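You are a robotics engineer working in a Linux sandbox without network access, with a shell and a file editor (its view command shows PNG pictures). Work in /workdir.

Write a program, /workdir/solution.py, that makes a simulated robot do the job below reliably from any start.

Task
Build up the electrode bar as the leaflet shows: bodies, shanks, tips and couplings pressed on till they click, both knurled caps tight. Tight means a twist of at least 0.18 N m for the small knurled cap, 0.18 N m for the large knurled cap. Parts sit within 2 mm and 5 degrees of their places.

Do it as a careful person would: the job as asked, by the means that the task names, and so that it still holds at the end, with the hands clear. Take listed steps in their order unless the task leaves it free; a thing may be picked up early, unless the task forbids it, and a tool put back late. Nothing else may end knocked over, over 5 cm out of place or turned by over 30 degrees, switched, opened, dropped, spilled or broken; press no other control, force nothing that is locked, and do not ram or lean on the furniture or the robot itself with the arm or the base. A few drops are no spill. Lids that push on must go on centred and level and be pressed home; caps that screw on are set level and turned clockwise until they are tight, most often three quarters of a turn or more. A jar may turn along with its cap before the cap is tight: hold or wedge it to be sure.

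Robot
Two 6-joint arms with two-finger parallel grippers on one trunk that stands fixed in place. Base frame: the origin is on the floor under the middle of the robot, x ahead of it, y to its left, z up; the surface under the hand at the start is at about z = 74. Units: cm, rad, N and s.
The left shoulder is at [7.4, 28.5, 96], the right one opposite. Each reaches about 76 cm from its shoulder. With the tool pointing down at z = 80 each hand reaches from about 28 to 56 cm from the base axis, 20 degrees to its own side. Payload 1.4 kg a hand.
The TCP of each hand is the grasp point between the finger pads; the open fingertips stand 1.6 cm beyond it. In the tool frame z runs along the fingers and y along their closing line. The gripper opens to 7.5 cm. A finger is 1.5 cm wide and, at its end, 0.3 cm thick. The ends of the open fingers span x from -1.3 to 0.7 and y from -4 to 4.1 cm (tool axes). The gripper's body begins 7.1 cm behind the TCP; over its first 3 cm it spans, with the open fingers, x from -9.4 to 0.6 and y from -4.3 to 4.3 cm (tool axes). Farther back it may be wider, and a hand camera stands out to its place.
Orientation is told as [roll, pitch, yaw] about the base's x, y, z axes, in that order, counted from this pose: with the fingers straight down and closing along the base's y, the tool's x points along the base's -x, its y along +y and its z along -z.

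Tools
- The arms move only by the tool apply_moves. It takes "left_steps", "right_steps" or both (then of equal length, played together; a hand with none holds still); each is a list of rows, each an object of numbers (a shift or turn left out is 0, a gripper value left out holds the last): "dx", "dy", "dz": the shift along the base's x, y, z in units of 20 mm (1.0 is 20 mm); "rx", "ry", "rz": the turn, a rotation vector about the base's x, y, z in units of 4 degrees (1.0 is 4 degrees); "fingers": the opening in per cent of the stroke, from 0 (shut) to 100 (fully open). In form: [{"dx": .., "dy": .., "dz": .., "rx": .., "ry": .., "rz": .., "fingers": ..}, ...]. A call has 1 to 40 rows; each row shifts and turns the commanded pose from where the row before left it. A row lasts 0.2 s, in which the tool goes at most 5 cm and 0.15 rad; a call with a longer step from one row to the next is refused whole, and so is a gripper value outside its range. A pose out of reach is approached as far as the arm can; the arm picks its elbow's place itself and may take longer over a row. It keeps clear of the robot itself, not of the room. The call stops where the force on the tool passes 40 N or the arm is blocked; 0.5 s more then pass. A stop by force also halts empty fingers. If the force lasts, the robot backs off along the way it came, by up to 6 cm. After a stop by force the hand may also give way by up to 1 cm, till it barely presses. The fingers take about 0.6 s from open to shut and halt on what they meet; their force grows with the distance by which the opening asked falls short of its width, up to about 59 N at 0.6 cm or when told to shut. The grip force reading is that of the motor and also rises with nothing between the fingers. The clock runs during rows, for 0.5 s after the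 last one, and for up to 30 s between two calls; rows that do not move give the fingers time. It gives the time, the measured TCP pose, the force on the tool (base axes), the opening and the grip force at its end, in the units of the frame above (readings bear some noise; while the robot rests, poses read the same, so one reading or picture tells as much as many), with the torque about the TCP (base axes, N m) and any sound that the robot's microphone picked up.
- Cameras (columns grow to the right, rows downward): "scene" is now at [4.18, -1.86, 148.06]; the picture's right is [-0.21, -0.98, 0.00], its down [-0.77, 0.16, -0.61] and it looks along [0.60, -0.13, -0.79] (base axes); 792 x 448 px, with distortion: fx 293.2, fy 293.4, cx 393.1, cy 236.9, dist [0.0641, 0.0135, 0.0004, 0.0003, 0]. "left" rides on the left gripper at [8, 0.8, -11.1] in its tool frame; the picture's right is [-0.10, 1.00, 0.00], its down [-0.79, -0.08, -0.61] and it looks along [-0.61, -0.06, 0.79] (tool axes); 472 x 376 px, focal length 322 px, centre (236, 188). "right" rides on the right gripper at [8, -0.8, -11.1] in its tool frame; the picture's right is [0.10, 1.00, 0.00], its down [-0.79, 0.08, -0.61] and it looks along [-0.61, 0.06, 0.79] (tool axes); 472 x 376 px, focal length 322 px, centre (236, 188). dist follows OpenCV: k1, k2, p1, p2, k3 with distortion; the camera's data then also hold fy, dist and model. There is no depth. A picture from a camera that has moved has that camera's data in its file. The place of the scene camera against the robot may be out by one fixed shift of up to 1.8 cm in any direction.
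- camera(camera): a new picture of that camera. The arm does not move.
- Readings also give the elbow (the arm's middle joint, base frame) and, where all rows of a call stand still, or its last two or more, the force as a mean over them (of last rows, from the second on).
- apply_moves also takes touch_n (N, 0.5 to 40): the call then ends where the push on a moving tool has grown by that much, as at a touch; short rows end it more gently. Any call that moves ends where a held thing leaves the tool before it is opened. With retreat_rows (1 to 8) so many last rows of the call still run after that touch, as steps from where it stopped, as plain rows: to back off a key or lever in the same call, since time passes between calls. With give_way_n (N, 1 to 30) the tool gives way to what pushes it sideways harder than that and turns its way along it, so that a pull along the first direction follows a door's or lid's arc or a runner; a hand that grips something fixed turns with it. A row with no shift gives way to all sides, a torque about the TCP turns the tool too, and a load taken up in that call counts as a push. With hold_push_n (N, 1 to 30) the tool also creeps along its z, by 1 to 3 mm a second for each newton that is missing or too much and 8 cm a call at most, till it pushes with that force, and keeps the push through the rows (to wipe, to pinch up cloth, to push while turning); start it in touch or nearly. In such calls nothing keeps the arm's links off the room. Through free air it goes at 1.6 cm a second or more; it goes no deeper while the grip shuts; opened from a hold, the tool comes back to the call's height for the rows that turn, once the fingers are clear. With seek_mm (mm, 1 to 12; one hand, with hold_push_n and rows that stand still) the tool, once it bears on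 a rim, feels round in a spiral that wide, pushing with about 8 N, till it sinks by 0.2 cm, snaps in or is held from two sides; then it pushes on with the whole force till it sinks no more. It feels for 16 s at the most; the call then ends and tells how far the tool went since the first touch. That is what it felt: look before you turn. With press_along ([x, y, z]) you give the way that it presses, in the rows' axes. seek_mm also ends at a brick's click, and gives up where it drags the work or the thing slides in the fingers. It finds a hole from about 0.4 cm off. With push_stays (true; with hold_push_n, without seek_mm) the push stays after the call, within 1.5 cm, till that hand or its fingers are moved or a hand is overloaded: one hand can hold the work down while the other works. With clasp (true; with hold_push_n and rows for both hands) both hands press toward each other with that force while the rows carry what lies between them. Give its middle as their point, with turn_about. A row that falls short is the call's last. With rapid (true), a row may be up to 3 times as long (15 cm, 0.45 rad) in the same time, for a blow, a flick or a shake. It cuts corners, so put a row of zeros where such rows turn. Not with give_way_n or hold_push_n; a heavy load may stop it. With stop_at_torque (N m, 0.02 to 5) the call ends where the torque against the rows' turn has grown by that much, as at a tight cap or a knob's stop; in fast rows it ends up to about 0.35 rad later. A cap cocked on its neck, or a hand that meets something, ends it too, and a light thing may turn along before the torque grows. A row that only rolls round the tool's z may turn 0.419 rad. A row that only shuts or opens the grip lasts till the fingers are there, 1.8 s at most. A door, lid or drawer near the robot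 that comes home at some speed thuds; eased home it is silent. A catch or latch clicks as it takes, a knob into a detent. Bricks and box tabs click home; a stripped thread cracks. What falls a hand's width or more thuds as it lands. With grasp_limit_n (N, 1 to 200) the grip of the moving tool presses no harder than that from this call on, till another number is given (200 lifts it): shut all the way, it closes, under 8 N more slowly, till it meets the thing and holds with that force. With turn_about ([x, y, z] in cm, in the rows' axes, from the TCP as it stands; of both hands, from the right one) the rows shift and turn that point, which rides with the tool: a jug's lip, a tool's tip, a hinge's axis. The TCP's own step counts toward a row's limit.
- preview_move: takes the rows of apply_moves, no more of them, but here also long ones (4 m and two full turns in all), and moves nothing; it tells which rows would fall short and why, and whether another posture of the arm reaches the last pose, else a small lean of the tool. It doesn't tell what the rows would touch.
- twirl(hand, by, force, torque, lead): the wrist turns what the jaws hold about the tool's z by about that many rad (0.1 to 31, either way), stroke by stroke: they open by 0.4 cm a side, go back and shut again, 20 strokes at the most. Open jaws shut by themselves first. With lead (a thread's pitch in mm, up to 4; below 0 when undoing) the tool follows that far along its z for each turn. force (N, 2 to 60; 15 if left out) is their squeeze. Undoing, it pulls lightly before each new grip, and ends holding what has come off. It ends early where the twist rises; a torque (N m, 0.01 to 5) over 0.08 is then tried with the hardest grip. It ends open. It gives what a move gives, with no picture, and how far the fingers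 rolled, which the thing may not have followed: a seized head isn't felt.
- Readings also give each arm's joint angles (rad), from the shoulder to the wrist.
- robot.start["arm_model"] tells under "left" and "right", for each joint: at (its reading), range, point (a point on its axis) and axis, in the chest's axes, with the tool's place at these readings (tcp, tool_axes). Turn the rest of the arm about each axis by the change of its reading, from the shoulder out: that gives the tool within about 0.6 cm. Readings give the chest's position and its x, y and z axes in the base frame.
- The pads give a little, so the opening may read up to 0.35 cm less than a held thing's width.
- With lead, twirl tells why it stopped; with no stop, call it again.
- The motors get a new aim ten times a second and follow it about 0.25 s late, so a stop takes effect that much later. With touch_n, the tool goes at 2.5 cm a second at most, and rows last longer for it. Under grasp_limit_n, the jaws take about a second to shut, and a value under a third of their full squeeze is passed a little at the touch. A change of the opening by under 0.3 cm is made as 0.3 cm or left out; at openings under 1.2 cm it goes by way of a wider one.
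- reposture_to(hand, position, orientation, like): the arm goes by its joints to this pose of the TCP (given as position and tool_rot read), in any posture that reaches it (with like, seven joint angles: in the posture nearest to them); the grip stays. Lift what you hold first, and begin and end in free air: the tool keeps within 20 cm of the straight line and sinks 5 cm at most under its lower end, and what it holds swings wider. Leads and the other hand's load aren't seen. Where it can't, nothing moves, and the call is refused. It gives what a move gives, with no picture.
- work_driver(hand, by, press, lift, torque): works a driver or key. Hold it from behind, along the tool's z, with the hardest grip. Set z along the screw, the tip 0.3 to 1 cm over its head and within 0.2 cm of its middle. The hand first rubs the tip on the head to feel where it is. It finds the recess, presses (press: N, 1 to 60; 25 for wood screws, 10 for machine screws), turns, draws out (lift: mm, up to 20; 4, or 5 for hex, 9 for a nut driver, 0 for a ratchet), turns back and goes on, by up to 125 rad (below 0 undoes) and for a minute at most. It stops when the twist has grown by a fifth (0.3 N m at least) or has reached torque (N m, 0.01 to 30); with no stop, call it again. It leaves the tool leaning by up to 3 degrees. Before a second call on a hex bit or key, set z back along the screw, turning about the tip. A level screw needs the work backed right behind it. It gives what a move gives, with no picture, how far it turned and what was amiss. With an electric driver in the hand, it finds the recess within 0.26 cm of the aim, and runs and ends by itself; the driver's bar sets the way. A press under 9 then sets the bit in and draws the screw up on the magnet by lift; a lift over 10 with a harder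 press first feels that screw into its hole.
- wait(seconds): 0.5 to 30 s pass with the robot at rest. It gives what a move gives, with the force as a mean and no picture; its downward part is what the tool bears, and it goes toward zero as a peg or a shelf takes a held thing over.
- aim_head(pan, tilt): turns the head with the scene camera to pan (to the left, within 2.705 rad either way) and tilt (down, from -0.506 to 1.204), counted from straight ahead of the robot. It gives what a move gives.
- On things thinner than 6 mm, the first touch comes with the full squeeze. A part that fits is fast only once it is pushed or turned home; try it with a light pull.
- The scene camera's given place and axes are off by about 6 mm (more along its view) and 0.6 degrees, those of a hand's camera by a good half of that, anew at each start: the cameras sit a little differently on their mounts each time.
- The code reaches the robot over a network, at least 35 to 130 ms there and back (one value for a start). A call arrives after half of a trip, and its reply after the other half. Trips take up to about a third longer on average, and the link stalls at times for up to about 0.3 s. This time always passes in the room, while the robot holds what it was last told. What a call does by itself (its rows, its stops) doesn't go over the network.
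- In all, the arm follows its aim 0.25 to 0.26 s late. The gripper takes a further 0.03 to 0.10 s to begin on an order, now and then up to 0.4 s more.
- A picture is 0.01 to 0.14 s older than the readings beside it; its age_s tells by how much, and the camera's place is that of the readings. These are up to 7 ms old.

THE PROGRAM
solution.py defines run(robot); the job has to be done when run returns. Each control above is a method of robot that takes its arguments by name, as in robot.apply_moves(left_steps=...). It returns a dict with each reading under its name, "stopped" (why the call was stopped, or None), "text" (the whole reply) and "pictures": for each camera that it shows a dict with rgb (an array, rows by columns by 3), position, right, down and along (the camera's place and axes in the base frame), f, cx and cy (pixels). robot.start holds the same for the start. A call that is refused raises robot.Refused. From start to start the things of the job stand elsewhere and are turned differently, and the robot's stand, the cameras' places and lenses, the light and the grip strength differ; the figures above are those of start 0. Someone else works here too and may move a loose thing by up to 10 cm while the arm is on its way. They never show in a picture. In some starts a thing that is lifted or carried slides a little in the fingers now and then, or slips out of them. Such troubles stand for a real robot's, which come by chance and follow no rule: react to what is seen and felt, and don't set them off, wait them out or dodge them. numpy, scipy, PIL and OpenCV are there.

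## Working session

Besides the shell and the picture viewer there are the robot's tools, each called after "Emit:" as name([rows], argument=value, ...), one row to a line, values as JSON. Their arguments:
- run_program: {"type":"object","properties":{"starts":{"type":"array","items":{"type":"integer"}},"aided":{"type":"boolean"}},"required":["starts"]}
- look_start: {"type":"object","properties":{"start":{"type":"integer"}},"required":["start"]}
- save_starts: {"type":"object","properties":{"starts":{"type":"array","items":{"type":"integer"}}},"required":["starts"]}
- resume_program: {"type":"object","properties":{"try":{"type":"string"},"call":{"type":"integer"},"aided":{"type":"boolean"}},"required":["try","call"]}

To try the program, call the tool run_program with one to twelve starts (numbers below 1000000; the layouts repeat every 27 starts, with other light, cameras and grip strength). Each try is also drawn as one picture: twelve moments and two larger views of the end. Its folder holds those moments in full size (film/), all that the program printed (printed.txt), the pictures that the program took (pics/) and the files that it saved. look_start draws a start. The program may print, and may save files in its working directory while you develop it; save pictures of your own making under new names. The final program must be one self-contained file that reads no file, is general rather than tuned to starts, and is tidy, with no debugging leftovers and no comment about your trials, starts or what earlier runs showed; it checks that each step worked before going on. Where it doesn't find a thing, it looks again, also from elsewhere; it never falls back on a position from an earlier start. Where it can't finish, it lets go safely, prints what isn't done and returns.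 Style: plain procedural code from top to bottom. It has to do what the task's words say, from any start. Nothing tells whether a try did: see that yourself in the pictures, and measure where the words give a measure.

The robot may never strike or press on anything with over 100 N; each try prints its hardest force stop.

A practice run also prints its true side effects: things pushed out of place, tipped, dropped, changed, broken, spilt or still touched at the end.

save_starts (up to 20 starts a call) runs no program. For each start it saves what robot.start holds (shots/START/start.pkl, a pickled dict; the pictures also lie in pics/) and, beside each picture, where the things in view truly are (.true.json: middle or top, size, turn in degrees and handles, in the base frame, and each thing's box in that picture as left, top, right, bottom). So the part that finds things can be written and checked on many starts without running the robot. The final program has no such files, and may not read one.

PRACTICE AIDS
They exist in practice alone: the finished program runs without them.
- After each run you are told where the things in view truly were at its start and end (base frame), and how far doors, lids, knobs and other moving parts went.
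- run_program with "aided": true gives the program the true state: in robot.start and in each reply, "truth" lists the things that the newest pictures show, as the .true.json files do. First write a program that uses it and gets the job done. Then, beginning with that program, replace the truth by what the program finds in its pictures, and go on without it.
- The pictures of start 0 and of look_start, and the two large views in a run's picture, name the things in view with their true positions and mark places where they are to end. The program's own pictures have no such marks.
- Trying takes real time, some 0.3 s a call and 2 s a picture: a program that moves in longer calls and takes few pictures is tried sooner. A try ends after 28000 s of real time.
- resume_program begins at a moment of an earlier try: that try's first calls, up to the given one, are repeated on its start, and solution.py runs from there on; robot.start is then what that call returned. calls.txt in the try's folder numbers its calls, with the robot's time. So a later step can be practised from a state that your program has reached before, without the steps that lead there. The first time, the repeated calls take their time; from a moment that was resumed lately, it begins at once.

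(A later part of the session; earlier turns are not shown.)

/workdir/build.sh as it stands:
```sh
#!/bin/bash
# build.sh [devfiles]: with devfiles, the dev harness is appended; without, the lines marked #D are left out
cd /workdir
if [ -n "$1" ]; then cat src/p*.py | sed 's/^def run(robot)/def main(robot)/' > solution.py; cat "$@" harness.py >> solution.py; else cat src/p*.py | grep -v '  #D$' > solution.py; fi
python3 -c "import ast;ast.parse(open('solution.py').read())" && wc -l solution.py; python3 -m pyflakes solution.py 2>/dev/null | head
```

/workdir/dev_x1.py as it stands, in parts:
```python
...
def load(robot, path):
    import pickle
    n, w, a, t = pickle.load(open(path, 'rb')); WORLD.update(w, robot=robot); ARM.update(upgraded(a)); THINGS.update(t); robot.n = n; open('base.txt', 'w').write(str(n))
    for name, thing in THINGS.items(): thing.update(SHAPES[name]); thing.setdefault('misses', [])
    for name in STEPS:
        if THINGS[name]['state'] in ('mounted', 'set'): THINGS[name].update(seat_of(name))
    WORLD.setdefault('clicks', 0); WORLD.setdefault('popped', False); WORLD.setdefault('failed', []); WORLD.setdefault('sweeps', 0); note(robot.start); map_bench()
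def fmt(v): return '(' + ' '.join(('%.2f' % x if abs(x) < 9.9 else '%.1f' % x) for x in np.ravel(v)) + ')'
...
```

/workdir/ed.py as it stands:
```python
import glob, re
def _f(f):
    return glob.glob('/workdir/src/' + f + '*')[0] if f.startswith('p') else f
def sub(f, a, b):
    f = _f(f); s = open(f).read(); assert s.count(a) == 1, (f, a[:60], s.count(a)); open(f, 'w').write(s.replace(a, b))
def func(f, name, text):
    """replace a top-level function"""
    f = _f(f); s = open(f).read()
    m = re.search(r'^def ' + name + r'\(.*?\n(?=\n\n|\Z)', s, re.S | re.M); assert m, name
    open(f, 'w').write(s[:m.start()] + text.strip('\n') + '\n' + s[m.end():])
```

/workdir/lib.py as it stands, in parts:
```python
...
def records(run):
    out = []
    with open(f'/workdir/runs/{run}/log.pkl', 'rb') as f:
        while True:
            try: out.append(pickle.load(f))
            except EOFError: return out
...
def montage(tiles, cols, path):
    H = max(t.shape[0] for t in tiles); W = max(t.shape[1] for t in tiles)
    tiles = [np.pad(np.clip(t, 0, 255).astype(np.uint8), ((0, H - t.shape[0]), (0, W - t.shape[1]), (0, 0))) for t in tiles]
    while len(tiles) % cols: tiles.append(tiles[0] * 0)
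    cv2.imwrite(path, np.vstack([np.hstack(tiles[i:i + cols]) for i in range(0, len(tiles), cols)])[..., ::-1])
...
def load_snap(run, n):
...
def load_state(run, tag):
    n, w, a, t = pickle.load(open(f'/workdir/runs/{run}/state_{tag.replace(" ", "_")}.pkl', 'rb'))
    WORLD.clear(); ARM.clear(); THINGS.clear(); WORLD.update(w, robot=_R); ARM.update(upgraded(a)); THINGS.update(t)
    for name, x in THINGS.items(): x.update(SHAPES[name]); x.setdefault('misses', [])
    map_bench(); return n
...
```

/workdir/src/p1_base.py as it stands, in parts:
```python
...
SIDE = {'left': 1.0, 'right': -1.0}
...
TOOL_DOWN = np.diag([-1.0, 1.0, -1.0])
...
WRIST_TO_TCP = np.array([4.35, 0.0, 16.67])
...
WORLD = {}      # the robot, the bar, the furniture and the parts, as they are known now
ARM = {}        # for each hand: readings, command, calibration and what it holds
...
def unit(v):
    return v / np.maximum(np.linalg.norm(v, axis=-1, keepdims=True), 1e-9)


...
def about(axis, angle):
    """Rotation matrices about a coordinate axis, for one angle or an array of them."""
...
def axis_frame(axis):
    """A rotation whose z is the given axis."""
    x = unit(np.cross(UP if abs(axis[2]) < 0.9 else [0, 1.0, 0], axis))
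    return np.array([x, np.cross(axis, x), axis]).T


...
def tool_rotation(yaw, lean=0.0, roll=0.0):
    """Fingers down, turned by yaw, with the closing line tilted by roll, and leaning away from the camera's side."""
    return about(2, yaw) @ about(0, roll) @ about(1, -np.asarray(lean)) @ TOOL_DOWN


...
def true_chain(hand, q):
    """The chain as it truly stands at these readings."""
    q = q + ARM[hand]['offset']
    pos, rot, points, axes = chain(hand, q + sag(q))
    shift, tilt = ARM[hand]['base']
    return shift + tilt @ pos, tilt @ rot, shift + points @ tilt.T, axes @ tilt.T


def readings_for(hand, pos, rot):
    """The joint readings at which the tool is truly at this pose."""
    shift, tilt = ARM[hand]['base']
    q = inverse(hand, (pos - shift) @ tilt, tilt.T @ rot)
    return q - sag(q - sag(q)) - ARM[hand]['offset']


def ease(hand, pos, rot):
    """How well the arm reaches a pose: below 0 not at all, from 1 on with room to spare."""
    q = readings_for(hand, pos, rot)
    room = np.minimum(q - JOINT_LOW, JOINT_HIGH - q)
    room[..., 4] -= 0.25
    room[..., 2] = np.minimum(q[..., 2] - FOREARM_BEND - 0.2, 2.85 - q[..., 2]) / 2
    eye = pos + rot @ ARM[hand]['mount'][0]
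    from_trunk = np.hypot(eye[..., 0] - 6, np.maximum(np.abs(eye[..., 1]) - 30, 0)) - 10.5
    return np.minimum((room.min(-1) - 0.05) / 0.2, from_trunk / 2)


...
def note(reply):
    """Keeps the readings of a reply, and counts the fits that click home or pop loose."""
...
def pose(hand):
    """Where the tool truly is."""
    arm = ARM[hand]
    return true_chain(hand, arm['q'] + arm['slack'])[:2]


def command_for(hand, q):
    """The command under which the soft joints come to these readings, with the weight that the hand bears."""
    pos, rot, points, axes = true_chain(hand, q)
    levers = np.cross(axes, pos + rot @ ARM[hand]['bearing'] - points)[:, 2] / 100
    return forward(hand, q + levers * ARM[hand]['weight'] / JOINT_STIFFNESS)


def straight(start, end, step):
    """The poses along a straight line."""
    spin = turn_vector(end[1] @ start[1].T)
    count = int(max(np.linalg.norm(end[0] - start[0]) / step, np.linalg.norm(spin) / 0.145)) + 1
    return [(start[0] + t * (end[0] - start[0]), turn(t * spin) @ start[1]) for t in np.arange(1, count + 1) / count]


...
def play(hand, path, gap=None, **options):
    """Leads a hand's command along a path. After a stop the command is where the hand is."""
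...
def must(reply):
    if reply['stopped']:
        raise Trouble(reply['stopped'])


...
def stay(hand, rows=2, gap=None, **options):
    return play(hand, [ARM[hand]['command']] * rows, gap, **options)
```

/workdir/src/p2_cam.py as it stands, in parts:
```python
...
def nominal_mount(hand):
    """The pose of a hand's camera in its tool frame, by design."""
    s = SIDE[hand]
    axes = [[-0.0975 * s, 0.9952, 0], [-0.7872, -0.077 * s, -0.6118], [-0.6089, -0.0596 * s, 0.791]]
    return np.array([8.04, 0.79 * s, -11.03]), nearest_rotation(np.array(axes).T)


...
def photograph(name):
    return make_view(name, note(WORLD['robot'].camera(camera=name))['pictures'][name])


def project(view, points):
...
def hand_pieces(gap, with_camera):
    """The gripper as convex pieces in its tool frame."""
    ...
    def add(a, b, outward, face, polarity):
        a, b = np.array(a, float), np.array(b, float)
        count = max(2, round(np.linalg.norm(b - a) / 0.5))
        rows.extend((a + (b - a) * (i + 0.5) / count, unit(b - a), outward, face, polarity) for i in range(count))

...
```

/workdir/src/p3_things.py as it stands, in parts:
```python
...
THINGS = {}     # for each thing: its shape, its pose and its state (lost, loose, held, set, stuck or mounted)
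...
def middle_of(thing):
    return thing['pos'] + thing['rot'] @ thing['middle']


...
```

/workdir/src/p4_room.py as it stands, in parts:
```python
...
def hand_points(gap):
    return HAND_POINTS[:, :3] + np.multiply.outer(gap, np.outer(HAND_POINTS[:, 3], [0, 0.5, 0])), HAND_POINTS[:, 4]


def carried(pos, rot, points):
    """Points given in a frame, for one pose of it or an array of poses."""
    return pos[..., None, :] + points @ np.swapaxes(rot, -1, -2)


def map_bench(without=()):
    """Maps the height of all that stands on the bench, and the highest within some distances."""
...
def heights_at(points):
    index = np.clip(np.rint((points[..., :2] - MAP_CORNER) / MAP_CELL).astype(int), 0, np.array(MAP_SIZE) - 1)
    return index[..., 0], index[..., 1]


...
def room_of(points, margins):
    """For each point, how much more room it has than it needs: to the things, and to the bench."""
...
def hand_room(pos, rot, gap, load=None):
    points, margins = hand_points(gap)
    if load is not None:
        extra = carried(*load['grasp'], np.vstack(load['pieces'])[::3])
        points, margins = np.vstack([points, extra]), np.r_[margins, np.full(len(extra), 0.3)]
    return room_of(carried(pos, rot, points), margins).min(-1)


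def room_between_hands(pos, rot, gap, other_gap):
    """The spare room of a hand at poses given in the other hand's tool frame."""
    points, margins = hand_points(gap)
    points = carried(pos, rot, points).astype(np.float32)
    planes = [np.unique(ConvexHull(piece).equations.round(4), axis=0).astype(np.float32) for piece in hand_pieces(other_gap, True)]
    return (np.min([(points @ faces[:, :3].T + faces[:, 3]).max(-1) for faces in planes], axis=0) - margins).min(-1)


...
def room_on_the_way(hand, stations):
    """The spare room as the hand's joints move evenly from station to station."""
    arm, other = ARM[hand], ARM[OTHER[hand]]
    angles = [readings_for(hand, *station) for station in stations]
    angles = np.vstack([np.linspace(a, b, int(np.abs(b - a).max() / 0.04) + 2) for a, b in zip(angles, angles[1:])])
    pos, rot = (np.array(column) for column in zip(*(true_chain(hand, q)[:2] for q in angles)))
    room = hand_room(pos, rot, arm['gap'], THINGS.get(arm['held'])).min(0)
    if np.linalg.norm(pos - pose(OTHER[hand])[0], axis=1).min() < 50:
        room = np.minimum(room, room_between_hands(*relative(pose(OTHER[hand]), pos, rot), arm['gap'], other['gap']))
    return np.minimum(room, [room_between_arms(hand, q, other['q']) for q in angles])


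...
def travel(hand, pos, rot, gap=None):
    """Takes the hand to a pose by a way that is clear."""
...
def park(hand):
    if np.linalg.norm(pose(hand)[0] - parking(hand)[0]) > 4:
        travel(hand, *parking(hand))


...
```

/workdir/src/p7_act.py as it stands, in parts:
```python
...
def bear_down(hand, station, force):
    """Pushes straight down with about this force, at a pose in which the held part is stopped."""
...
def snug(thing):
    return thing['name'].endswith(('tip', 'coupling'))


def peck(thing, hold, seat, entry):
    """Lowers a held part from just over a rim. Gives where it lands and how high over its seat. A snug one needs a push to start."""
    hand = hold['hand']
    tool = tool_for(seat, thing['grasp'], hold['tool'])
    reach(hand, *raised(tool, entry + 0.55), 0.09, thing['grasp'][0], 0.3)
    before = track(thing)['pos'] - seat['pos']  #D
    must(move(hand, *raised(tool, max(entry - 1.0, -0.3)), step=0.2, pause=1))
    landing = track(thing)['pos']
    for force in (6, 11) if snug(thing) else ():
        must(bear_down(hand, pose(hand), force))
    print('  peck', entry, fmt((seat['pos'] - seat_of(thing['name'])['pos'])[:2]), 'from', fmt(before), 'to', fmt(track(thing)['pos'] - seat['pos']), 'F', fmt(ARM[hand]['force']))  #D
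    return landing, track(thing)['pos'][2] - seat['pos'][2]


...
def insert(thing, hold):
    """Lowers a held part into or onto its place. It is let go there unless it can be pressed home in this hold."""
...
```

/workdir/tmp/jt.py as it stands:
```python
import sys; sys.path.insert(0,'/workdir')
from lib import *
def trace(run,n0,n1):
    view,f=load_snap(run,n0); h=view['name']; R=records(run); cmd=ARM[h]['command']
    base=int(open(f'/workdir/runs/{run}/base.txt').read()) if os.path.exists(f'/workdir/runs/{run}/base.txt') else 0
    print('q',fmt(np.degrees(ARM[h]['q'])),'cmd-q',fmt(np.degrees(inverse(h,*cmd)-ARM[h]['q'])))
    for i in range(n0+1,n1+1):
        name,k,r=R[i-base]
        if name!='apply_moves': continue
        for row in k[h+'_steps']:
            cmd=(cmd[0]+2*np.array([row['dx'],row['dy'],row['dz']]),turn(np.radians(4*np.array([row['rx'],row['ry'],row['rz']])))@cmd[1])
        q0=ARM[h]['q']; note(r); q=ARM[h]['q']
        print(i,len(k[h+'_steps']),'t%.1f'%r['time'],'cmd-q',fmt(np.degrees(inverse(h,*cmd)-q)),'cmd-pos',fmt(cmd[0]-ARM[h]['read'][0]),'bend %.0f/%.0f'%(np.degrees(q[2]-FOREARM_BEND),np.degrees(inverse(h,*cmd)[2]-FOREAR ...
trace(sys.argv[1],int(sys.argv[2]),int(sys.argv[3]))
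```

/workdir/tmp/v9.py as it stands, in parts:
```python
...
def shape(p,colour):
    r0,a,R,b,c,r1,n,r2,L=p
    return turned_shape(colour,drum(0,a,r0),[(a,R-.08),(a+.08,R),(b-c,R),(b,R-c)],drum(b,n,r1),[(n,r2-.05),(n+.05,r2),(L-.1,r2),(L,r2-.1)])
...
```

View /workdir/tmp/m.png

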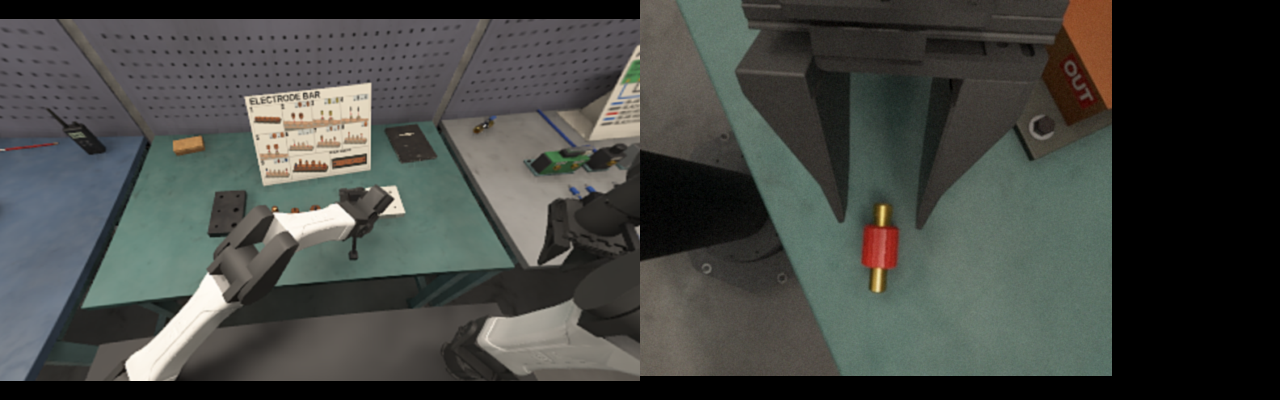

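```bash
cd /workdir && cat > tmp/a.py <<'EOF'
import sys; sys.path.insert(0,'/workdir')
from lib import *
view,thing=load_snap('037_start44',1047)
R=records('037_start44'); h='right'
for i in (1046,1049,1053,1055,1056,1057,1058,1059,1060):
    r=R[i][2]; note(r); p,rot,J,A=true_chain(h,ARM[h]['q'])
    F,M=np.array(r[h+'_force']),np.array(r[h+'_moment'])
    print(i,fmt(np.cross(A,p-J)@F/100+A@M), fmt(p), 'err',)
print(J, fmt(WORLD['bar'][0])); print(rot)
for t in THINGS.values(): print(t['name'],t['state'],fmt(middle_of(t)))
pts,m=hand_points(3.3); P=carried(p,rot,pts); map_bench(['red coupling']); rm=room_of(P,m); i=rm[0].argmin(); print(rm[0].min(),P[i],pts[i]); i=rm[1].argmin(); print(rm[1].min(),P[i],pts[i])
EOF
python3 tmp/a.py; python3 - <<'EOF'
import pickle
with open('/workdir/runs/037_start44/log.pkl','rb') as f: s=pickle.load(f)[2]
print(s['arm_model']['right'])
EOF
```

```text
1046 (0.13 -0.50 -0.74 -0.36 0.04 -0.04) (34.4 -15.7 79.0) err
1049 (0.55 -0.85 -0.85 -0.39 -0.19 0.11) (34.3 -16.2 76.8) err
1053 (0.71 -0.92 -0.29 0.12 -0.26 0.14) (34.2 -16.3 77.0) err
1055 (1.07 -1.87 -0.56 0.39 -0.37 0.21) (34.6 -16.3 75.8) err
1056 (1.29 -2.28 -1.28 -0.03 -0.32 0.21) (34.5 -16.2 75.8) err
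1057 (1.40 -2.51 -1.43 0.05 -0.34 0.20) (34.6 -16.3 75.8) err
1058 (1.65 -1.86 -1.19 -0.25 -0.58 0.31) (34.5 -16.2 75.7) err
1059 (1.58 -2.44 -1.45 -0.05 -0.51 0.29) (34.6 -16.3 75.8) err
1060 (1.48 -1.90 -0.86 0.16 -0.53 0.24) (34.6 -16.3 75.8) err
[[  6.68 -29.32  96.36]
 [  8.31 -28.15  96.38]
 [ 26.63 -14.88 109.97]
 [ 42.85  -3.33  94.49]
 [ 40.11  -5.35  87.94]
 [ 40.11  -5.35  87.94]] (48.1 -0.81 74.0)
[[-0.44 -0.87 -0.22]
 [-0.74  0.49 -0.46]
 [ 0.51 -0.04 -0.86]]
leaflet loose (76.1 -5.92 87.1)
white holder loose (53.9 -28.9 75.3)
black holder loose (54.6 25.5 75.4)
small body mounted (48.1 2.39 78.8)
large body mounted (48.0 -4.01 78.8)
small bush mounted (48.1 2.39 80.6)
large bush mounted (48.0 -4.01 80.6)
small pin mounted (48.1 2.39 82.5)
large pin mounted (48.0 -4.01 82.5)
small cap mounted (48.1 2.39 82.1)
large cap mounted (48.0 -4.01 82.1)
long tube mounted (48.1 8.39 79.2)
short tube mounted (48.0 -10.0 78.2)
long shank mounted (48.1 8.39 80.4)
short shank mounted (48.0 -10.0 79.4)
first tip mounted (48.1 8.39 84.3)
second tip mounted (48.0 -10.0 82.3)
blue coupling mounted (48.1 13.0 79.2)
red coupling loose (33.2 -18.0 75.0)
0.10000000000000009 [44.8  -8.52 77.44] [-9.4 -5.2 -7.2]
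-0.051716296816034624 [ 33.09 -15.77  74.07] [-0.65  1.65  1.6 ]
{'at': [0.26686, 0.21572, 0.0, 1.62385, 1.30079, 1.56713, 0.26896], 'range': [[-2.58309, 3.01942], [-1.53589, 2.05949], [0.0, 0.0], [0.03491, 3.05433], [-1.53589, 1.53589], [0.03491, 3.10669], [-2.05949, 2.05949]], 'point': [[6.0, -30.0, -4.09], [7.93, -29.47, 0.0], [7.93, -29.47, 0.0], [13.38, -27.98, 25.79], [37.7, -21.33, 25.07], [41.52, -20.29, 17.67], [37.71, -21.32, 14.14]], 'axis': [[0.0, 0.0, 1.0], [-0.2636, 0.9646, 0.0], [0.0, 0.0, 0.0], [-0.2636, 0.9646, 0.0], [-0.2636, 0.9646, 0.0], [-0.9646, -0.2636, -0.0013], [0.0002, 0.0039, -1.0]], 'slides': [False, False, False, False, False, False, False], 'tcp': [33.32, -21.26, 1.04], 'tool_axes': [[-1.0, 0.0022, -0.0002], [0.0022, 1.0, 0.0039], [0.0002, 0.0039, -1.0]]}
```

```bash
cd /workdir && grep -n "BAR_HALF\|PLATE_HALF" src/p2* | head -3; cat runs/037_start44/saved.txt | head -1; sed -n 14,41p src/p2*; cat > dev_m.py <<'EOF'
def main(robot):
    import pickle
    load(robot, '/workdir/runs/037_start44/state_survey.pkl')
    park('right'); park('left')
    out = []
    # the right camera looks level at the left hand
    for gap, yaw in ((3.3, 0), (3.3, -60), (3.3, -110), (3.3, 60), (0, 60), (7.5, 60), (0, -30), (7.5, -30)):
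        if not out:
            rot = tool_rotation(np.radians(70), np.radians(25))
            print(ease('right', np.array([34, -14, 98.]), rot))
            travel('right', np.array([34, -14, 98.]), rot, 7.5)
        pos, rot = np.array([40, 9, 88.]), tool_rotation(np.radians(yaw))
        print(yaw, ease('left', pos, rot))
        try:
            travel('left', pos, rot, gap); stay('left', 2)
        except Trouble as e:
            print(e); continue
        for cam in ('right', 'scene'):
            v = photograph(cam); out.append((gap, yaw, v, pose('left')))
    pickle.dump(out, open('views.pkl', 'wb'))
EOF
cat > tmp/a.py <<'EOF'
import sys; sys.path.insert(0,'/workdir')
from lib import *
load_state('037_start44','survey')
for yaw in (50,70,90,-90,-110,-70):
  for lean in (-30,0,25,50):
    rot = tool_rotation(np.radians(yaw), np.radians(lean)); p=np.array([34,-14,98.]); m=ARM['right']['mount']
    print(yaw,lean,'%.1f'%ease('right',p,rot), fmt(p+rot@m[0]), fmt((rot@m[1])[:,2]))
EOF
python3 tmp/a.py
```

```text
213:BAR_HALF = np.array([2.4, 15.66])
215:PLATE_HALF = np.array([4.83, 16.52])
230:    for half, z, on_top, polarity in ((BAR_HALF, BAR_TOP, True, (-1, 0, 0)), (BAR_HALF, PLATE_TOP, False, (-1, 0.5, 0.5)),
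survey 78


def make_view(name, picture):
    """A picture with its camera's pose and the state of the hands."""
    axes = nearest_rotation(np.array([picture['right'], picture['down'], picture['along']], float).T)
    view = dict(name=name, pos=np.array(picture['position'], float), rot=axes, f=picture['f'],
                centre=np.array([picture['cx'], picture['cy']]) - 0.5, dist=picture.get('dist'),
                image=cv2.GaussianBlur(picture['rgb'].astype(np.float32), (0, 0), 0.6),
                hands={hand: (arm['q'] + arm['slack'], arm['gap']) for hand, arm in ARM.items()})
    place_view(view)
    return view


def place_view(view):
    """Sets the hands' and the camera's poses by the present calibration."""
    view['tools'] = {hand: true_chain(hand, q)[:2] for hand, (q, _) in view['hands'].items()}
    if view['name'] in ARM:
        pos, rot = view['tools'][view['name']]
        mount_pos, mount_rot = ARM[view['name']]['mount']
        view['pos'], view['rot'] = pos + rot @ mount_pos, rot @ mount_rot
    elif 'head' in WORLD:
        view['pos'], view['rot'] = compose(WORLD['bar'], *WORLD['head'])


def photograph(name):
    return make_view(name, note(WORLD['robot'].camera(camera=name))['pictures'][name])


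50 -30 -2.2 (33.4 -15.6 111.9) (0.04 0.14 -0.99)
50 0 0.8 (29.1 -20.7 109.2) (0.35 0.51 -0.79)
50 25 2.1 (26.5 -23.8 104.7) (0.53 0.72 -0.46)
50 50 1.0 (25.5 -25.0 98.9) (0.60 0.80 -0.04)
70 -30 -1.6 (34.0 -15.7 111.9) (-0.01 0.15 -0.99)
70 0 0.8 (31.7 -22.0 109.2) (0.15 0.59 -0.79)
70 25 2.2 (30.3 -25.7 104.7) (0.25 0.85 -0.46)
70 50 1.4 (29.8 -27.3 98.9) (0.29 0.96 -0.04)
90 -30 -0.8 (34.6 -15.6 111.9) (-0.06 0.13 -0.99)
90 0 0.9 (34.6 -22.3 109.2) (-0.06 0.61 -0.79)
90 25 1.9 (34.6 -26.3 104.7) (-0.06 0.89 -0.46)
90 50 1.9 (34.6 -27.9 98.9) (-0.06 1.00 -0.04)
-90 -30 1.3 (33.4 -12.4 111.9) (0.06 -0.13 -0.99)
-90 0 0.1 (33.4 -5.71 109.2) (0.06 -0.61 -0.79)
-90 25 -1.2 (33.4 -1.74 104.7) (0.06 -0.89 -0.46)
-90 50 -2.8 (33.4 -0.07 98.9) (0.06 -1.00 -0.04)
-110 -30 -0.9 (34.0 -12.3 111.9) (0.01 -0.15 -0.99)
-110 0 -1.8 (36.3 -6.02 109.2) (-0.15 -0.59 -0.79)
-110 25 -2.9 (37.7 -2.29 104.7) (-0.25 -0.85 -0.46)
-110 50 -4.0 (38.2 -0.72 98.9) (-0.29 -0.96 -0.04)
-70 -30 1.1 (32.9 -12.7 111.9) (0.10 -0.11 -0.99)
-70 0 1.0 (30.6 -6.40 109.2) (0.26 -0.55 -0.79)
-70 25 0.3 (29.3 -2.67 104.7) (0.36 -0.81 -0.46)
-70 50 -1.3 (28.7 -1.10 98.9) (0.40 -0.92 -0.04)
```

```bash
cd /workdir && sed -i 's/tool_rotation(np.radians(70), np.radians(25))/tool_rotation(np.radians(90), np.radians(50))/; s/\[34, -14, 98.\]/[38, -14, 98.]/g; s/\[40, 9, 88.\]/[38, 8, 90.]/; s/for cam in (.right., .scene.)/for cam in ("right",)/' dev_m.py && ./build.sh dev_x1.py dev_m.py
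```

```text
2346 solution.py
```

Emit:
resume_program(try="037_start44", call=78, aided=true)

```text
start 44: the program ran to its end; ended at 161 s after 34 calls; force stops 0; side effects: none; picture: runs/041_start44/film.png
truly, at the start (base frame, cm): long water tube middle [48.4, 27.9, 78.5], turned -91.0 degrees; short water tube middle [54.4, 27.8, 77.5], turned -91.0 degrees; small insulating bush middle [56.2, 3.7, 75.4], turned 105.0 degrees; small ceramic pin middle [36.7, -19.3, 76.1], turned 176.0 degrees; large insulating bush middle [31.9, -22.5, 75.4], turned 119.0 degrees; large ceramic pin middle [35.0, -32.8, 76.1], turned -125.0 degrees; long copper shank middle [55.9, -6.8, 75.1], turned -35.0 degrees; domed welding tip middle [60.9, -4.9, 75.1], turned -72.0 degrees; short copper shank middle [39.5, -5.2, 75.1], turned -160.0 degrees; domed welding tip middle [59.8, -15.5, 75.1], turned 163.0 degrees; small electrode body middle [36.1, -6.1, 75.3], turned -50.0 degrees; small knurled cap middle [34.4, -14.5, 75.4], turned -172.0 degrees; large electrode body middle [40.2, -34.6, 75.7], turned -91.0 degrees; large knurled cap middle [45.7, -19.3, 75.4], turned 117.0 degrees; blue water coupling middle [31.8, 18.2, 75.0], turned 90.0 degrees; red water coupling middle [61.3, 9.4, 75.0], turned -147.0 degrees
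truly, at the end (base frame, cm): long water tube middle [48.4, 27.9, 78.5], turned -91.0 degrees; short water tube middle [54.4, 27.8, 77.5], turned -91.0 degrees; small insulating bush middle [56.2, 3.7, 75.4], turned 105.0 degrees; small ceramic pin middle [36.7, -19.3, 76.1], turned 176.0 degrees; large insulating bush middle [31.9, -22.5, 75.4], turned 119.0 degrees; large ceramic pin middle [35.0, -32.8, 76.1], turned -125.0 degrees; long copper shank middle [55.9, -6.8, 75.1], turned -35.0 degrees; domed welding tip middle [60.9, -4.9, 75.1], turned -72.0 degrees; short copper shank middle [39.5, -5.2, 75.1], turned -160.0 degrees; domed welding tip middle [59.8, -15.5, 75.1], turned 163.0 degrees; small electrode body middle [36.1, -6.1, 75.3], turned -50.0 degrees; small knurled cap middle [34.4, -14.5, 75.4], turned -172.0 degrees; large electrode body middle [40.2, -34.6, 75.7], turned -91.0 degrees; large knurled cap middle [45.7, -19.3, 75.4], turned 117.0 degrees; blue water coupling middle [31.8, 18.2, 75.0], turned 90.0 degrees; red water coupling middle [61.3, 9.4, 75.0], turned -147.0 degrees
```

```bash
cd /workdir && cat runs/041_start44/out.txt | cut -c1-150; cat > tmp/handview.py <<'EOF'
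import sys; sys.path.insert(0,'/workdir')
from lib import *
V=pickle.load(open('runs/041_start44/views.pkl','rb')); tiles=[]
for gap,yaw,v,(p,r) in V:
    k=2.2
    im=cv2.resize(np.clip(255*(v['image']/255)**0.6,0,255).astype(np.uint8),None,fx=k,fy=k,interpolation=cv2.INTER_CUBIC)
    for piece in hand_pieces(gap,True):
        px=(project(v,carried(p,r,piece))+.5)*k
        cv2.polylines(im,[cv2.convexHull(px.astype(np.int32))],True,(255,0,255),1)
    im=np.ascontiguousarray(im[::-1,::-1]); c=np.array(im.shape[1::-1])-project(v,p-10*r[:,2]-2*r[:,0])*k
    x0,y0=int(np.clip(c[0]-260,0,im.shape[1]-520)),int(np.clip(c[1]-300,0,im.shape[0]-600))
    im=np.ascontiguousarray(im[y0:y0+600,x0:x0+520]); cv2.putText(im,f'{gap} {yaw}',(5,20),0,.7,(255,255,0),2); tiles.append(im)
a=[int(x) for x in sys.argv[1:]]
montage([tiles[i] for i in a],3,'tmp/m.png')
EOF
python3 tmp/handview.py 0 1 2 3 4 5
```

```text
1.8399760569956904
0 0.5958314845194215
-60 0.5603915682001472
  resync l (0.65 0.75 -0.27 0.29 0.55 0.60) (0.65 0.75 -0.27 0.29 0.55 0.60) bend 51 87
-110 0.9746191693018182
60 1.122108757345566
60 1.122108757345566
60 1.122108757345566
-30 0.48326999495291306
-30 0.48326999495291306
real 50 cpu 1
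```

View /workdir/tmp/m.png

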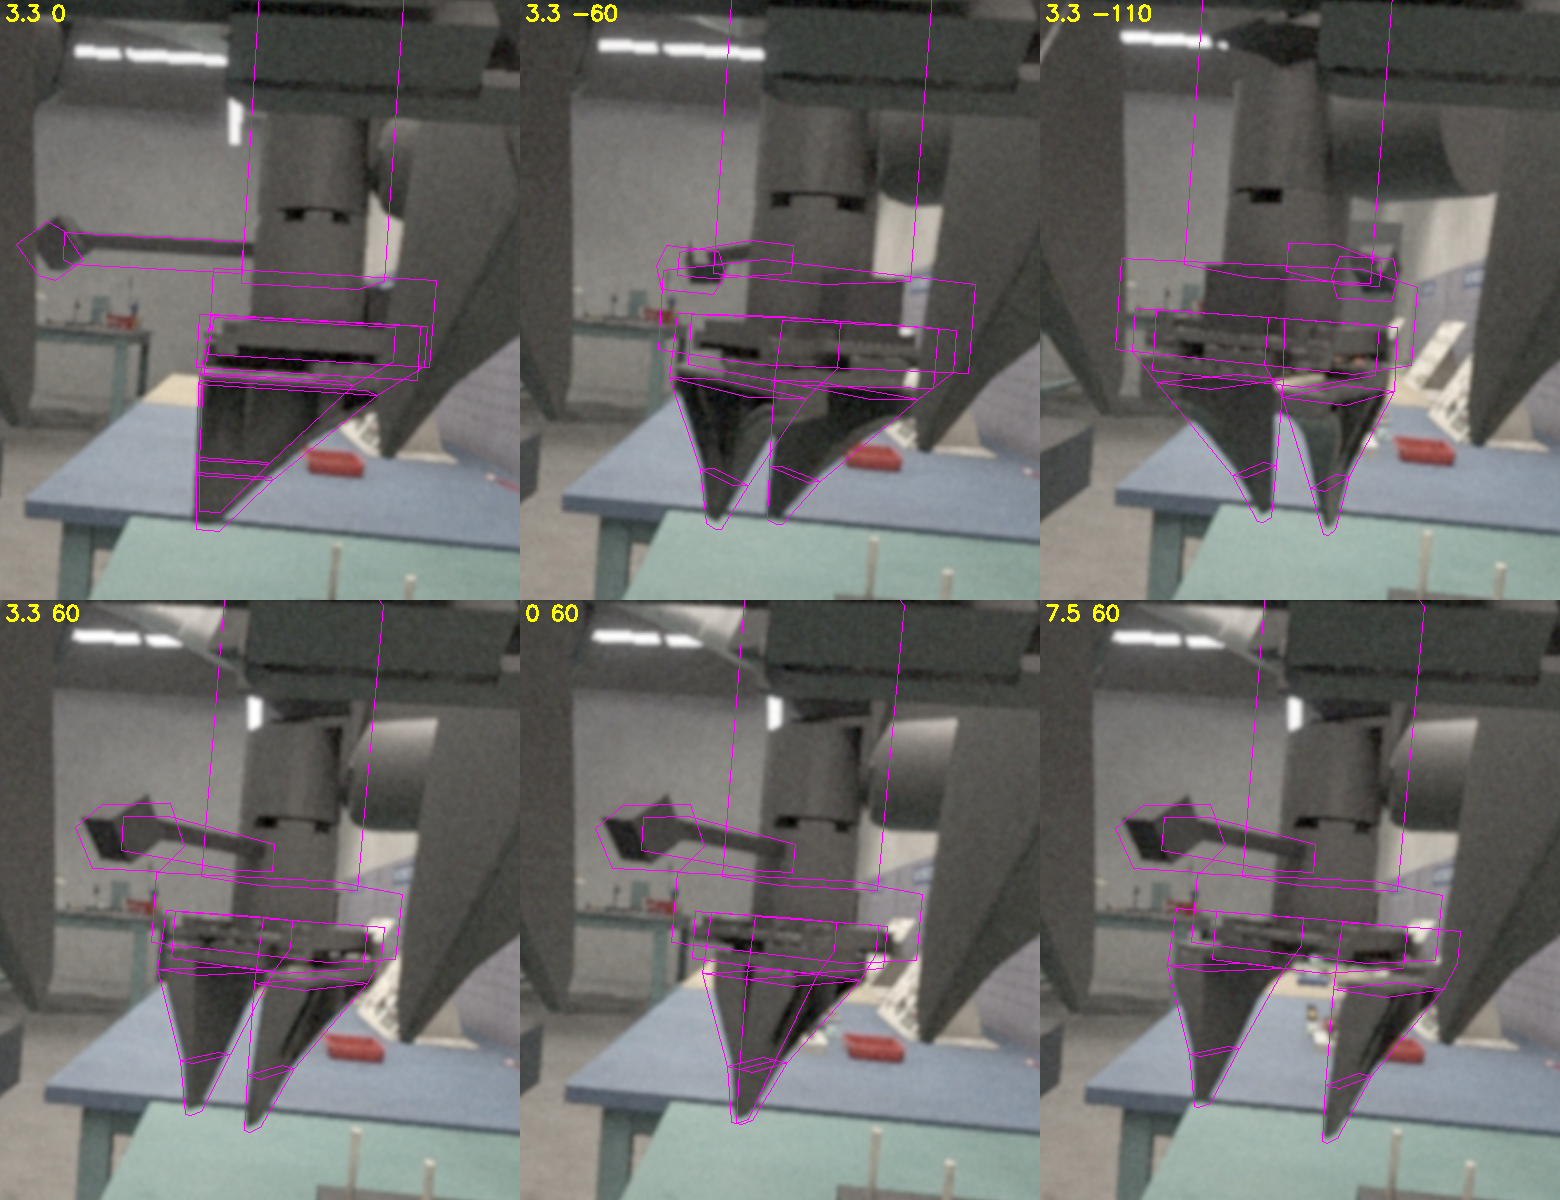

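```bash
cd /workdir && cat > dev_m.py <<'EOF'
def main(robot):
    import pickle
    load(robot, '/workdir/runs/037_start44/state_survey.pkl')
    park('right'); park('left')
    out = []
    travel('right', np.array([43, -14, 100.]), tool_rotation(np.radians(90), np.radians(45)), 7.5)
    for pos, yaw, lean in (((35, 12, 84), -20, 0), ((33, 12, 84), -30, -25), ((33, 30, 84), 0, 0), ((44, 12, 86), -25, 35)):
        pos, rot = np.array(pos, float), tool_rotation(np.radians(yaw), np.radians(lean))
        try:
            travel('left', pos, rot, 0); stay('left', 2)
        except Trouble as e:
            print(e); continue
        v = photograph('right'); out.append((0, yaw, v, true_chain('left', ARM['left']['q'])))
    pickle.dump(out, open('views.pkl', 'wb'))
EOF
./build.sh dev_x1.py dev_m.py
```

```text
2340 solution.py
```

Emit:
resume_program(try="037_start44", call=78, aided=true)

```text
start 44: the program ran to its end; ended at 139 s after 17 calls; force stops 0; side effects: none; picture: runs/042_start44/film.png
truly, at the start (base frame, cm): long water tube middle [48.4, 27.9, 78.5], turned -91.0 degrees; short water tube middle [54.4, 27.8, 77.5], turned -91.0 degrees; small insulating bush middle [56.2, 3.7, 75.4], turned 105.0 degrees; small ceramic pin middle [36.7, -19.3, 76.1], turned 176.0 degrees; large insulating bush middle [31.9, -22.5, 75.4], turned 119.0 degrees; large ceramic pin middle [35.0, -32.8, 76.1], turned -125.0 degrees; long copper shank middle [55.9, -6.8, 75.1], turned -35.0 degrees; domed welding tip middle [60.9, -4.9, 75.1], turned -72.0 degrees; short copper shank middle [39.5, -5.2, 75.1], turned -160.0 degrees; domed welding tip middle [59.8, -15.5, 75.1], turned 163.0 degrees; small electrode body middle [36.1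, -6.1, 75.3], turned -50.0 degrees; small knurled cap middle [34.4, -14.5, 75.4], turned -172.0 degrees; large electrode body middle [40.2, -34.6, 75.7], turned -91.0 degrees; large knurled cap middle [45.7, -19.3, 75.4], turned 117.0 degrees; blue water coupling middle [31.8, 18.2, 75.0], turned 90.0 degrees; red water coupling middle [61.3, 9.4, 75.0], turned -147.0 degrees
truly, at the end (base frame, cm): long water tube middle [48.4, 27.9, 78.5], turned -91.0 degrees; short water tube middle [54.4, 27.8, 77.5], turned -91.0 degrees; small insulating bush middle [56.2, 3.7, 75.4], turned 105.0 degrees; small ceramic pin middle [36.7, -19.3, 76.1], turned 176.0 degrees; large insulating bush middle [31.9, -22.5, 75.4], turned 119.0 degrees; large ceramic pin middle [35.0, -32.8, 76.1], turned -125.0 degrees; long copper shank middle [55.9, -6.8, 75.1], turned -35.0 degrees; domed welding tip middle [60.9, -4.9, 75.1], turned -72.0 degrees; short copper shank middle [39.5, -5.2, 75.1], turned -160.0 degrees; domed welding tip middle [59.8, -15.5, 75.1], turned 163.0 degrees; small electrode body middle [36.1, -6.1, 75.3], turned -50.0 degrees; small knurled cap middle [34.4, -14.5, 75.4], turned -172.0 degrees; large electrode body middle [40.2, -34.6, 75.7], turned -91.0 degrees; large knurled cap middle [45.7, -19.3, 75.4], turned 117.0 degrees; blue water coupling middle [31.8, 18.2, 75.0], turned 90.0 degrees; red water coupling middle [61.3, 9.4, 75.0], turned -147.0 degrees
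```

```bash
cd /workdir && cat runs/042_start44/out.txt | cut -c1-150; cat > tmp/handview.py <<'EOF'
import sys; sys.path.insert(0,'/workdir')
from lib import *
V=pickle.load(open('runs/042_start44/views.pkl','rb')); tiles=[]
for gap,yaw,v,(p,r,J,A) in V:
    k=2.4
    im=cv2.resize(np.clip(255*(v['image']/255)**0.6,0,255).astype(np.uint8),None,fx=k,fy=k,interpolation=cv2.INTER_CUBIC)
    out=np.cross(A[3],unit(J[3]-J[4])); fr=axis_frame(out)
    ring=np.stack([np.cos(np.arange(20)*np.pi/10),np.sin(np.arange(20)*np.pi/10),np.zeros(20)],-1)*2.9
    pieces=[carried(p,r,q) for q in hand_pieces(gap,True)[8:9]]+[carried(J[4],fr,np.vstack([ring+[0,0,3],ring+[0,0,9]]))]
    for piece in pieces:
        px=(project(v,piece)+.5)*k
        cv2.polylines(im,[cv2.convexHull(px.astype(np.int32))],True,(255,0,255),1)
    for j in J[2:5]: cv2.circle(im,tuple(((project(v,j)+.5)*k).astype(int).tolist()),3,(0,255,255),-1)
    im=np.ascontiguousarray(im[::-1,::-1]); c=np.array(im.shape[1::-1])-project(v,J[4])*k
    x0,y0=int(np.clip(c[0]-200,0,im.shape[1]-480)),int(np.clip(c[1]-220,0,im.shape[0]-440))
    tiles.append(np.ascontiguousarray(im[y0:y0+440,x0:x0+480]))
montage(tiles,2,'tmp/m.png')
EOF
python3 tmp/handview.py
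```

```text
   !! #85 t=129.5 apply_moves {} ['left hand out of reach, approached as far as the arm can: row 4 (row 4: joint 4 at its end (1 is at the shoulder); 
  resync l (1.04 4.64 -5.78 5.41 -0.40 -0.22) (0.84 4.62 -5.84 5.44 -0.39 -0.24) bend 46 86
   !! #87 t=131.4 apply_moves {} ['left hand out of reach, approached as far as the arm can: row 1 (row 1: joint 4 at its end (1 is at the shoulder); 
real 27 cpu 1
```

View /workdir/tmp/m.png

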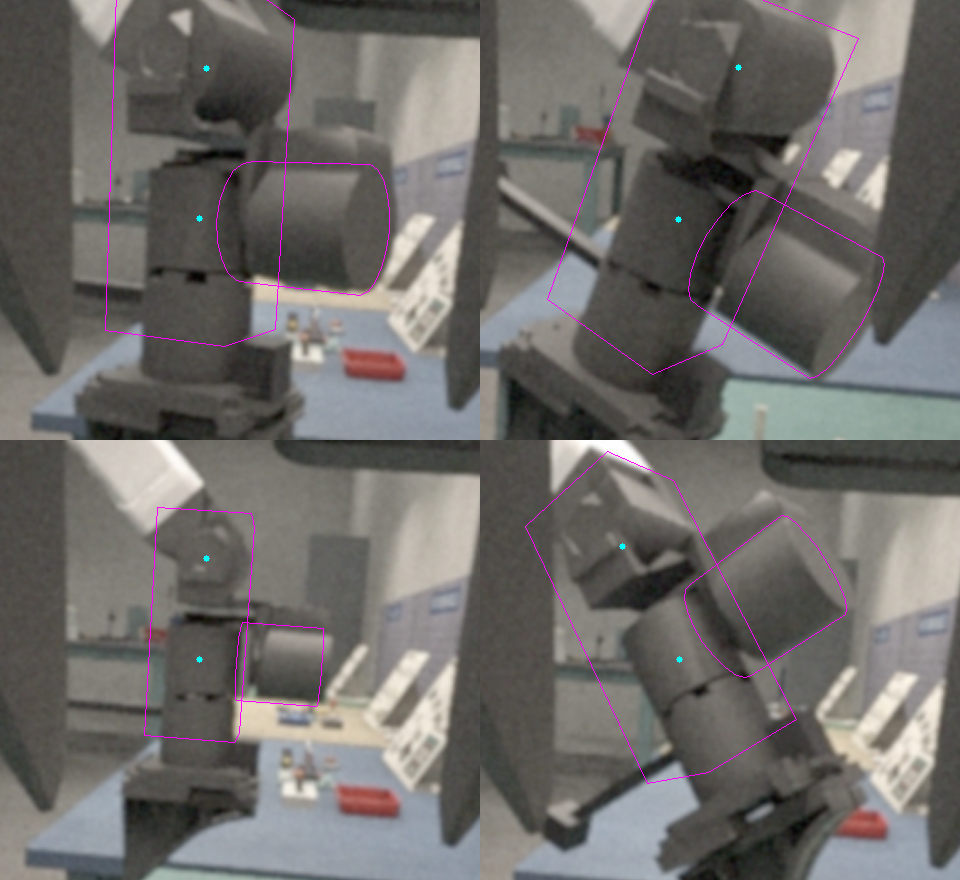

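```bash
cd /workdir && cat > tmp/a.py <<'EOF'
import sys; sys.path.insert(0,'/workdir')
from lib import *
rows=[]
for run in sorted(glob.glob('runs/037_*')):
    R=records(run[5:])
    for i,(name,k,r) in enumerate(R):
        if name!='apply_moves': continue
        h='left' if 'left_steps' in k else 'right'
        rot=Rotation.from_euler('xyz',r[h+'_tool_rot']).as_matrix()@TOOL_DOWN; p=np.array(r[h+'_position'])
        e=p+rot@nominal_mount(h)[0]
        if e[0]<21 and abs(e[1])<40: rows.append((int(run.split('start')[1]),i,*e,'meet' in r['text'],*r[h+'_elbow']))
A=np.array(rows); A=A[np.argsort(A[:,2])]
seen=set()
for a in A:
    key=(a[0],round(a[3]/4),round(a[4]/5),a[5])
    if key not in seen: seen.add(key); print(int(a[0]),int(a[1]),fmt(a[2:5]),'MEET' if a[5] else '',fmt(a[6:]))
EOF
python3 tmp/a.py | head -40
```

```text
28 1262 (17.2 5.37 88.3)  (15.8 -12.7 115.4)
35 66 (17.7 -38.6 98.8)  (4.70 -29.4 122.2)
32 320 (17.9 6.13 95.1)  (9.78 26.7 122.2)
32 432 (18.0 21.4 100.9)  (3.21 30.8 121.9)
28 1036 (18.8 11.6 79.4) MEET (14.2 -9.51 113.1)
28 1248 (18.9 4.06 85.3) MEET (17.2 -12.4 114.5)
28 1030 (18.9 11.6 79.4)  (14.2 -9.51 113.1)
28 1238 (18.9 4.06 85.3)  (17.2 -12.4 114.4)
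28 1029 (18.9 10.9 85.5)  (13.5 -11.6 115.5)
28 1028 (18.9 11.0 85.5) MEET (13.5 -11.6 115.5)
32 586 (19.0 -25.3 105.8)  (8.00 -29.4 122.4)
28 1038 (19.1 10.6 76.4)  (14.5 -8.51 111.9)
28 910 (19.5 -16.9 82.0)  (15.3 7.70 110.3)
32 564 (19.8 -0.80 106.9)  (10.3 25.9 122.1)
42 1324 (20.0 4.42 81.5)  (14.3 -13.1 116.4)
30 715 (20.1 -8.99 82.1)  (15.2 13.1 116.0)
44 982 (20.4 10.5 80.6)  (14.4 21.3 120.4)
35 21 (20.6 26.3 98.8)  (6.69 29.9 122.4)
30 714 (20.7 -10.0 83.0)  (15.5 12.8 115.7)
44 25 (20.9 38.8 98.4)  (10.8 31.8 122.2)
37 28 (21.0 -2.12 98.9)  (12.5 23.0 121.3)
```

```bash
cd /workdir && cat > /tmp/e4.py <<'EOF'
import sys; sys.path.insert(0,'/workdir')
from ed import *
sub('p1', """    from_trunk = np.hypot(eye[..., 0] - 6, np.maximum(np.abs(eye[..., 1]) - 30, 0)) - 10.5
    return np.minimum((room.min(-1) - 0.05) / 0.2, from_trunk / 2)
""", """    from_trunk = np.hypot(eye[..., 0] - 6, np.maximum(np.abs(eye[..., 1]) - 30, 0)) - 13.6
    return np.min([(room.min(-1) - 0.05) / 0.2, from_trunk, motor_room(hand, pos, rot, q)], axis=0)
""")
sub('p4', """def room_between_hands(""", """def motor_room(hand, pos, rot, q):
    \"\"\"The spare room under the motor that stands out from the wrist.\"\"\"
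    link = about(2, -SIDE[hand] * q[..., 0]) @ about(1, q[..., 1:4].sum(-1))
    points = carried(pos - rot @ WRIST_TO_TCP, link, np.array(list(product((-5, -7.8), (-1.5, 1.5), [0]))))
    return (points[..., 2] - 3.7 - WORLD['heights'][(*heights_at(points), -1)]).min(-1)


def room_between_hands(""")
sub('p4', """    room = hand_room(pos, rot, arm['gap'], THINGS.get(arm['held'])).min(0)
""", """    room = np.minimum(hand_room(pos, rot, arm['gap'], THINGS.get(arm['held'])).min(0), motor_room(hand, pos, rot, angles))
""")
sub('p7', """    for force in (6, 11) if snug(thing) else ():
        must(bear_down(hand, pose(hand), force))
""", """    for force in (6, 11) if snug(thing) else ():
        if bear_down(hand, pose(hand), force)['stopped']:
            break
""")
EOF
python3 /tmp/e4.py; cat > tmp/a.py <<'EOF'
import sys; sys.path.insert(0,'/workdir')
from lib import *
view,thing=load_snap('037_start44',1047); map_bench()
R=records('037_start44'); h='right'
for i in (1046,1048,1055,1063,1064):
    note(R[i][2]); print(i, motor_room(h,*pose(h),ARM[h]['q']))
EOF
python3 tmp/a.py; cat tmp/bench3.py; python3 tmp/jt.py 037_start44 1001 1010 | cut -c1-200
```

```text
1046 -1.612825274677462
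1048 -3.018208627229953
1055 -3.5789190911150968
1063 0.7188713787839021
1064 1.248045233677857
import sys; sys.path.insert(0,'/workdir'); sys.path.insert(0,'/workdir/tmp')
from why import *
for run in sys.argv[1:]:
    prep(run); print(run,'bar',fmt(WORLD['bar'][0][:2])); t0=time.time()
    for n in STEPS:
        t=THINGS[n]
        if t['state']!='lost':
            leg=plan(t,seat_of(n),None)
            if leg['cost']>9 or np.isnan(leg['pick'].get('grasp',{}).get('slant',0)): print('    ',f"{n} {fmt(middle_of(t))} {described(leg) if np.isfinite(leg['cost']) else 'INF'}")
        t.update(seat_of(n),state='mounted')
        if STEPS[n][3]=='press' and pressing_hold(t)['cost']>8: print('    ',f"{n} press {pressing_hold(t)['cost']:.1f}")
        if STEPS[n][3]=='screw' and turning_hold(t)[0]['cost']>6: print('    ',f"{n} turn {turning_hold(t)[0]['cost']:.1f}")
    print('    ',round(time.time()-t0),'s')
q (54.5 65.5 50.8 29.4 131.8 38.0) cmd-q (-0.21 -0.64 -0.02 -0.06 0.19 -0.52)
1002 4 t1609.0 cmd-q (-0.24 -1.18 0.55 -0.38 0.41 -0.49) cmd-pos (0.34 0.16 0.99) bend 41/42 (46.8 -14.0 81.8) (2.00 -4.10 -0.60) (0.00 55.1) 
1003 5 t1610.6 cmd-q (-0.10 -0.77 -0.22 0.28 0.33 -0.37) cmd-pos (0.24 0.01 0.90) bend 42/42 (47.0 -13.9 82.1) (1.90 -4.10 -1.30) (0.00 55.7) 
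1004 3 t1611.8 cmd-q (0.17 -0.39 -0.76 0.31 0.36 -0.38) cmd-pos (0.13 -0.29 0.84) bend 42/41 (46.9 -13.8 82.1) (-0.30 1.40 -1.00) (0.00 55.7) 
1005 3 t1613.1 cmd-q (0.12 -0.57 -0.58 0.09 0.38 -0.62) cmd-pos (0.18 -0.26 0.95) bend 42/41 (46.9 -13.9 82.2) (0.40 1.60 -0.90) (0.00 55.4) 
1006 3 t1614.3 cmd-q (0.08 -0.77 -0.12 -0.32 0.22 -0.68) cmd-pos (0.18 -0.24 0.93) bend 41/41 (47.0 -14.0 82.4) (0.20 -0.90 -1.40) (0.00 55.0) 
1007 10 t1616.9 cmd-q (0.13 1.23 -0.81 0.86 0.31 -0.15) cmd-pos (-0.20 0.18 -0.86) bend 43/42 (47.1 -14.2 81.8) (-0.30 0.30 1.80) (0.00 56.8) 
1008 11 t1619.7 cmd-q (-0.02 2.67 1.10 4.68 -2.78 0.20) cmd-pos (-2.17 1.86 -4.33) bend 44/45 (47.1 -14.1 81.7) (0.10 1.00 6.40) (0.00 57.2) 
1009 11 t1623.1 cmd-q (-0.10 4.65 3.31 8.83 -5.85 -0.10) cmd-pos (-4.61 4.09 -8.23) bend 43/46 (47.5 -14.2 82.2) (1.90 -4.60 0.40) (0.00 56.8) stopped in row 11 (left hand): the arm was blocked; the c
1010 4 t1624.5 cmd-q (-0.16 2.64 4.77 6.45 -5.12 0.07) cmd-pos (-3.93 3.51 -6.69) bend 42/47 (47.1 -13.9 83.2) (-1.30 0.30 -1.70) (0.00 56.2) 
```

```bash
cd /workdir && cat > /tmp/e5.py <<'EOF'
import sys; sys.path.insert(0,'/workdir')
from ed import *
sub('p7', """        if bear_down(hand, pose(hand), force)['stopped']:
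            break
""", """        must(bear_down(hand, pose(hand), force, 8.5))
""")
func('p7', 'bear_down', '''
def bear_down(hand, station, force, farthest=np.inf):
    """Pushes straight down with about this force, at a pose in which the held part is stopped. The command may go so far beyond it."""
    arm = ARM[hand]
    weight, arm['weight'] = arm['weight'], -force
    path = straight(arm['command'], command_for(hand, readings_for(hand, *station)), 0.7)
    arm['weight'] = weight
    path = path[:1] + [command for command in path[1:] if np.linalg.norm(command[0] - station[0]) < farthest]
    return play(hand, path + path[-1:] * 4)
''')
EOF
python3 /tmp/e5.py; timeout 570 python3 tmp/bench3.py 037_start44 037_start28 037_start38 2>&1 | grep -v bred | cut -c1-150
```

```text
037_start44 bar (48.1 -0.81)
     red coupling (61.5 9.61 75.0) 1.1 l snan l2.5 c1.1 yaw-59 -> l s0 l3.5 cinf yaw-0 
     16 s
037_start28 bar (48.0 -11.1)
     16 s
037_start38 bar (48.0 -10.8)
     12 s
```

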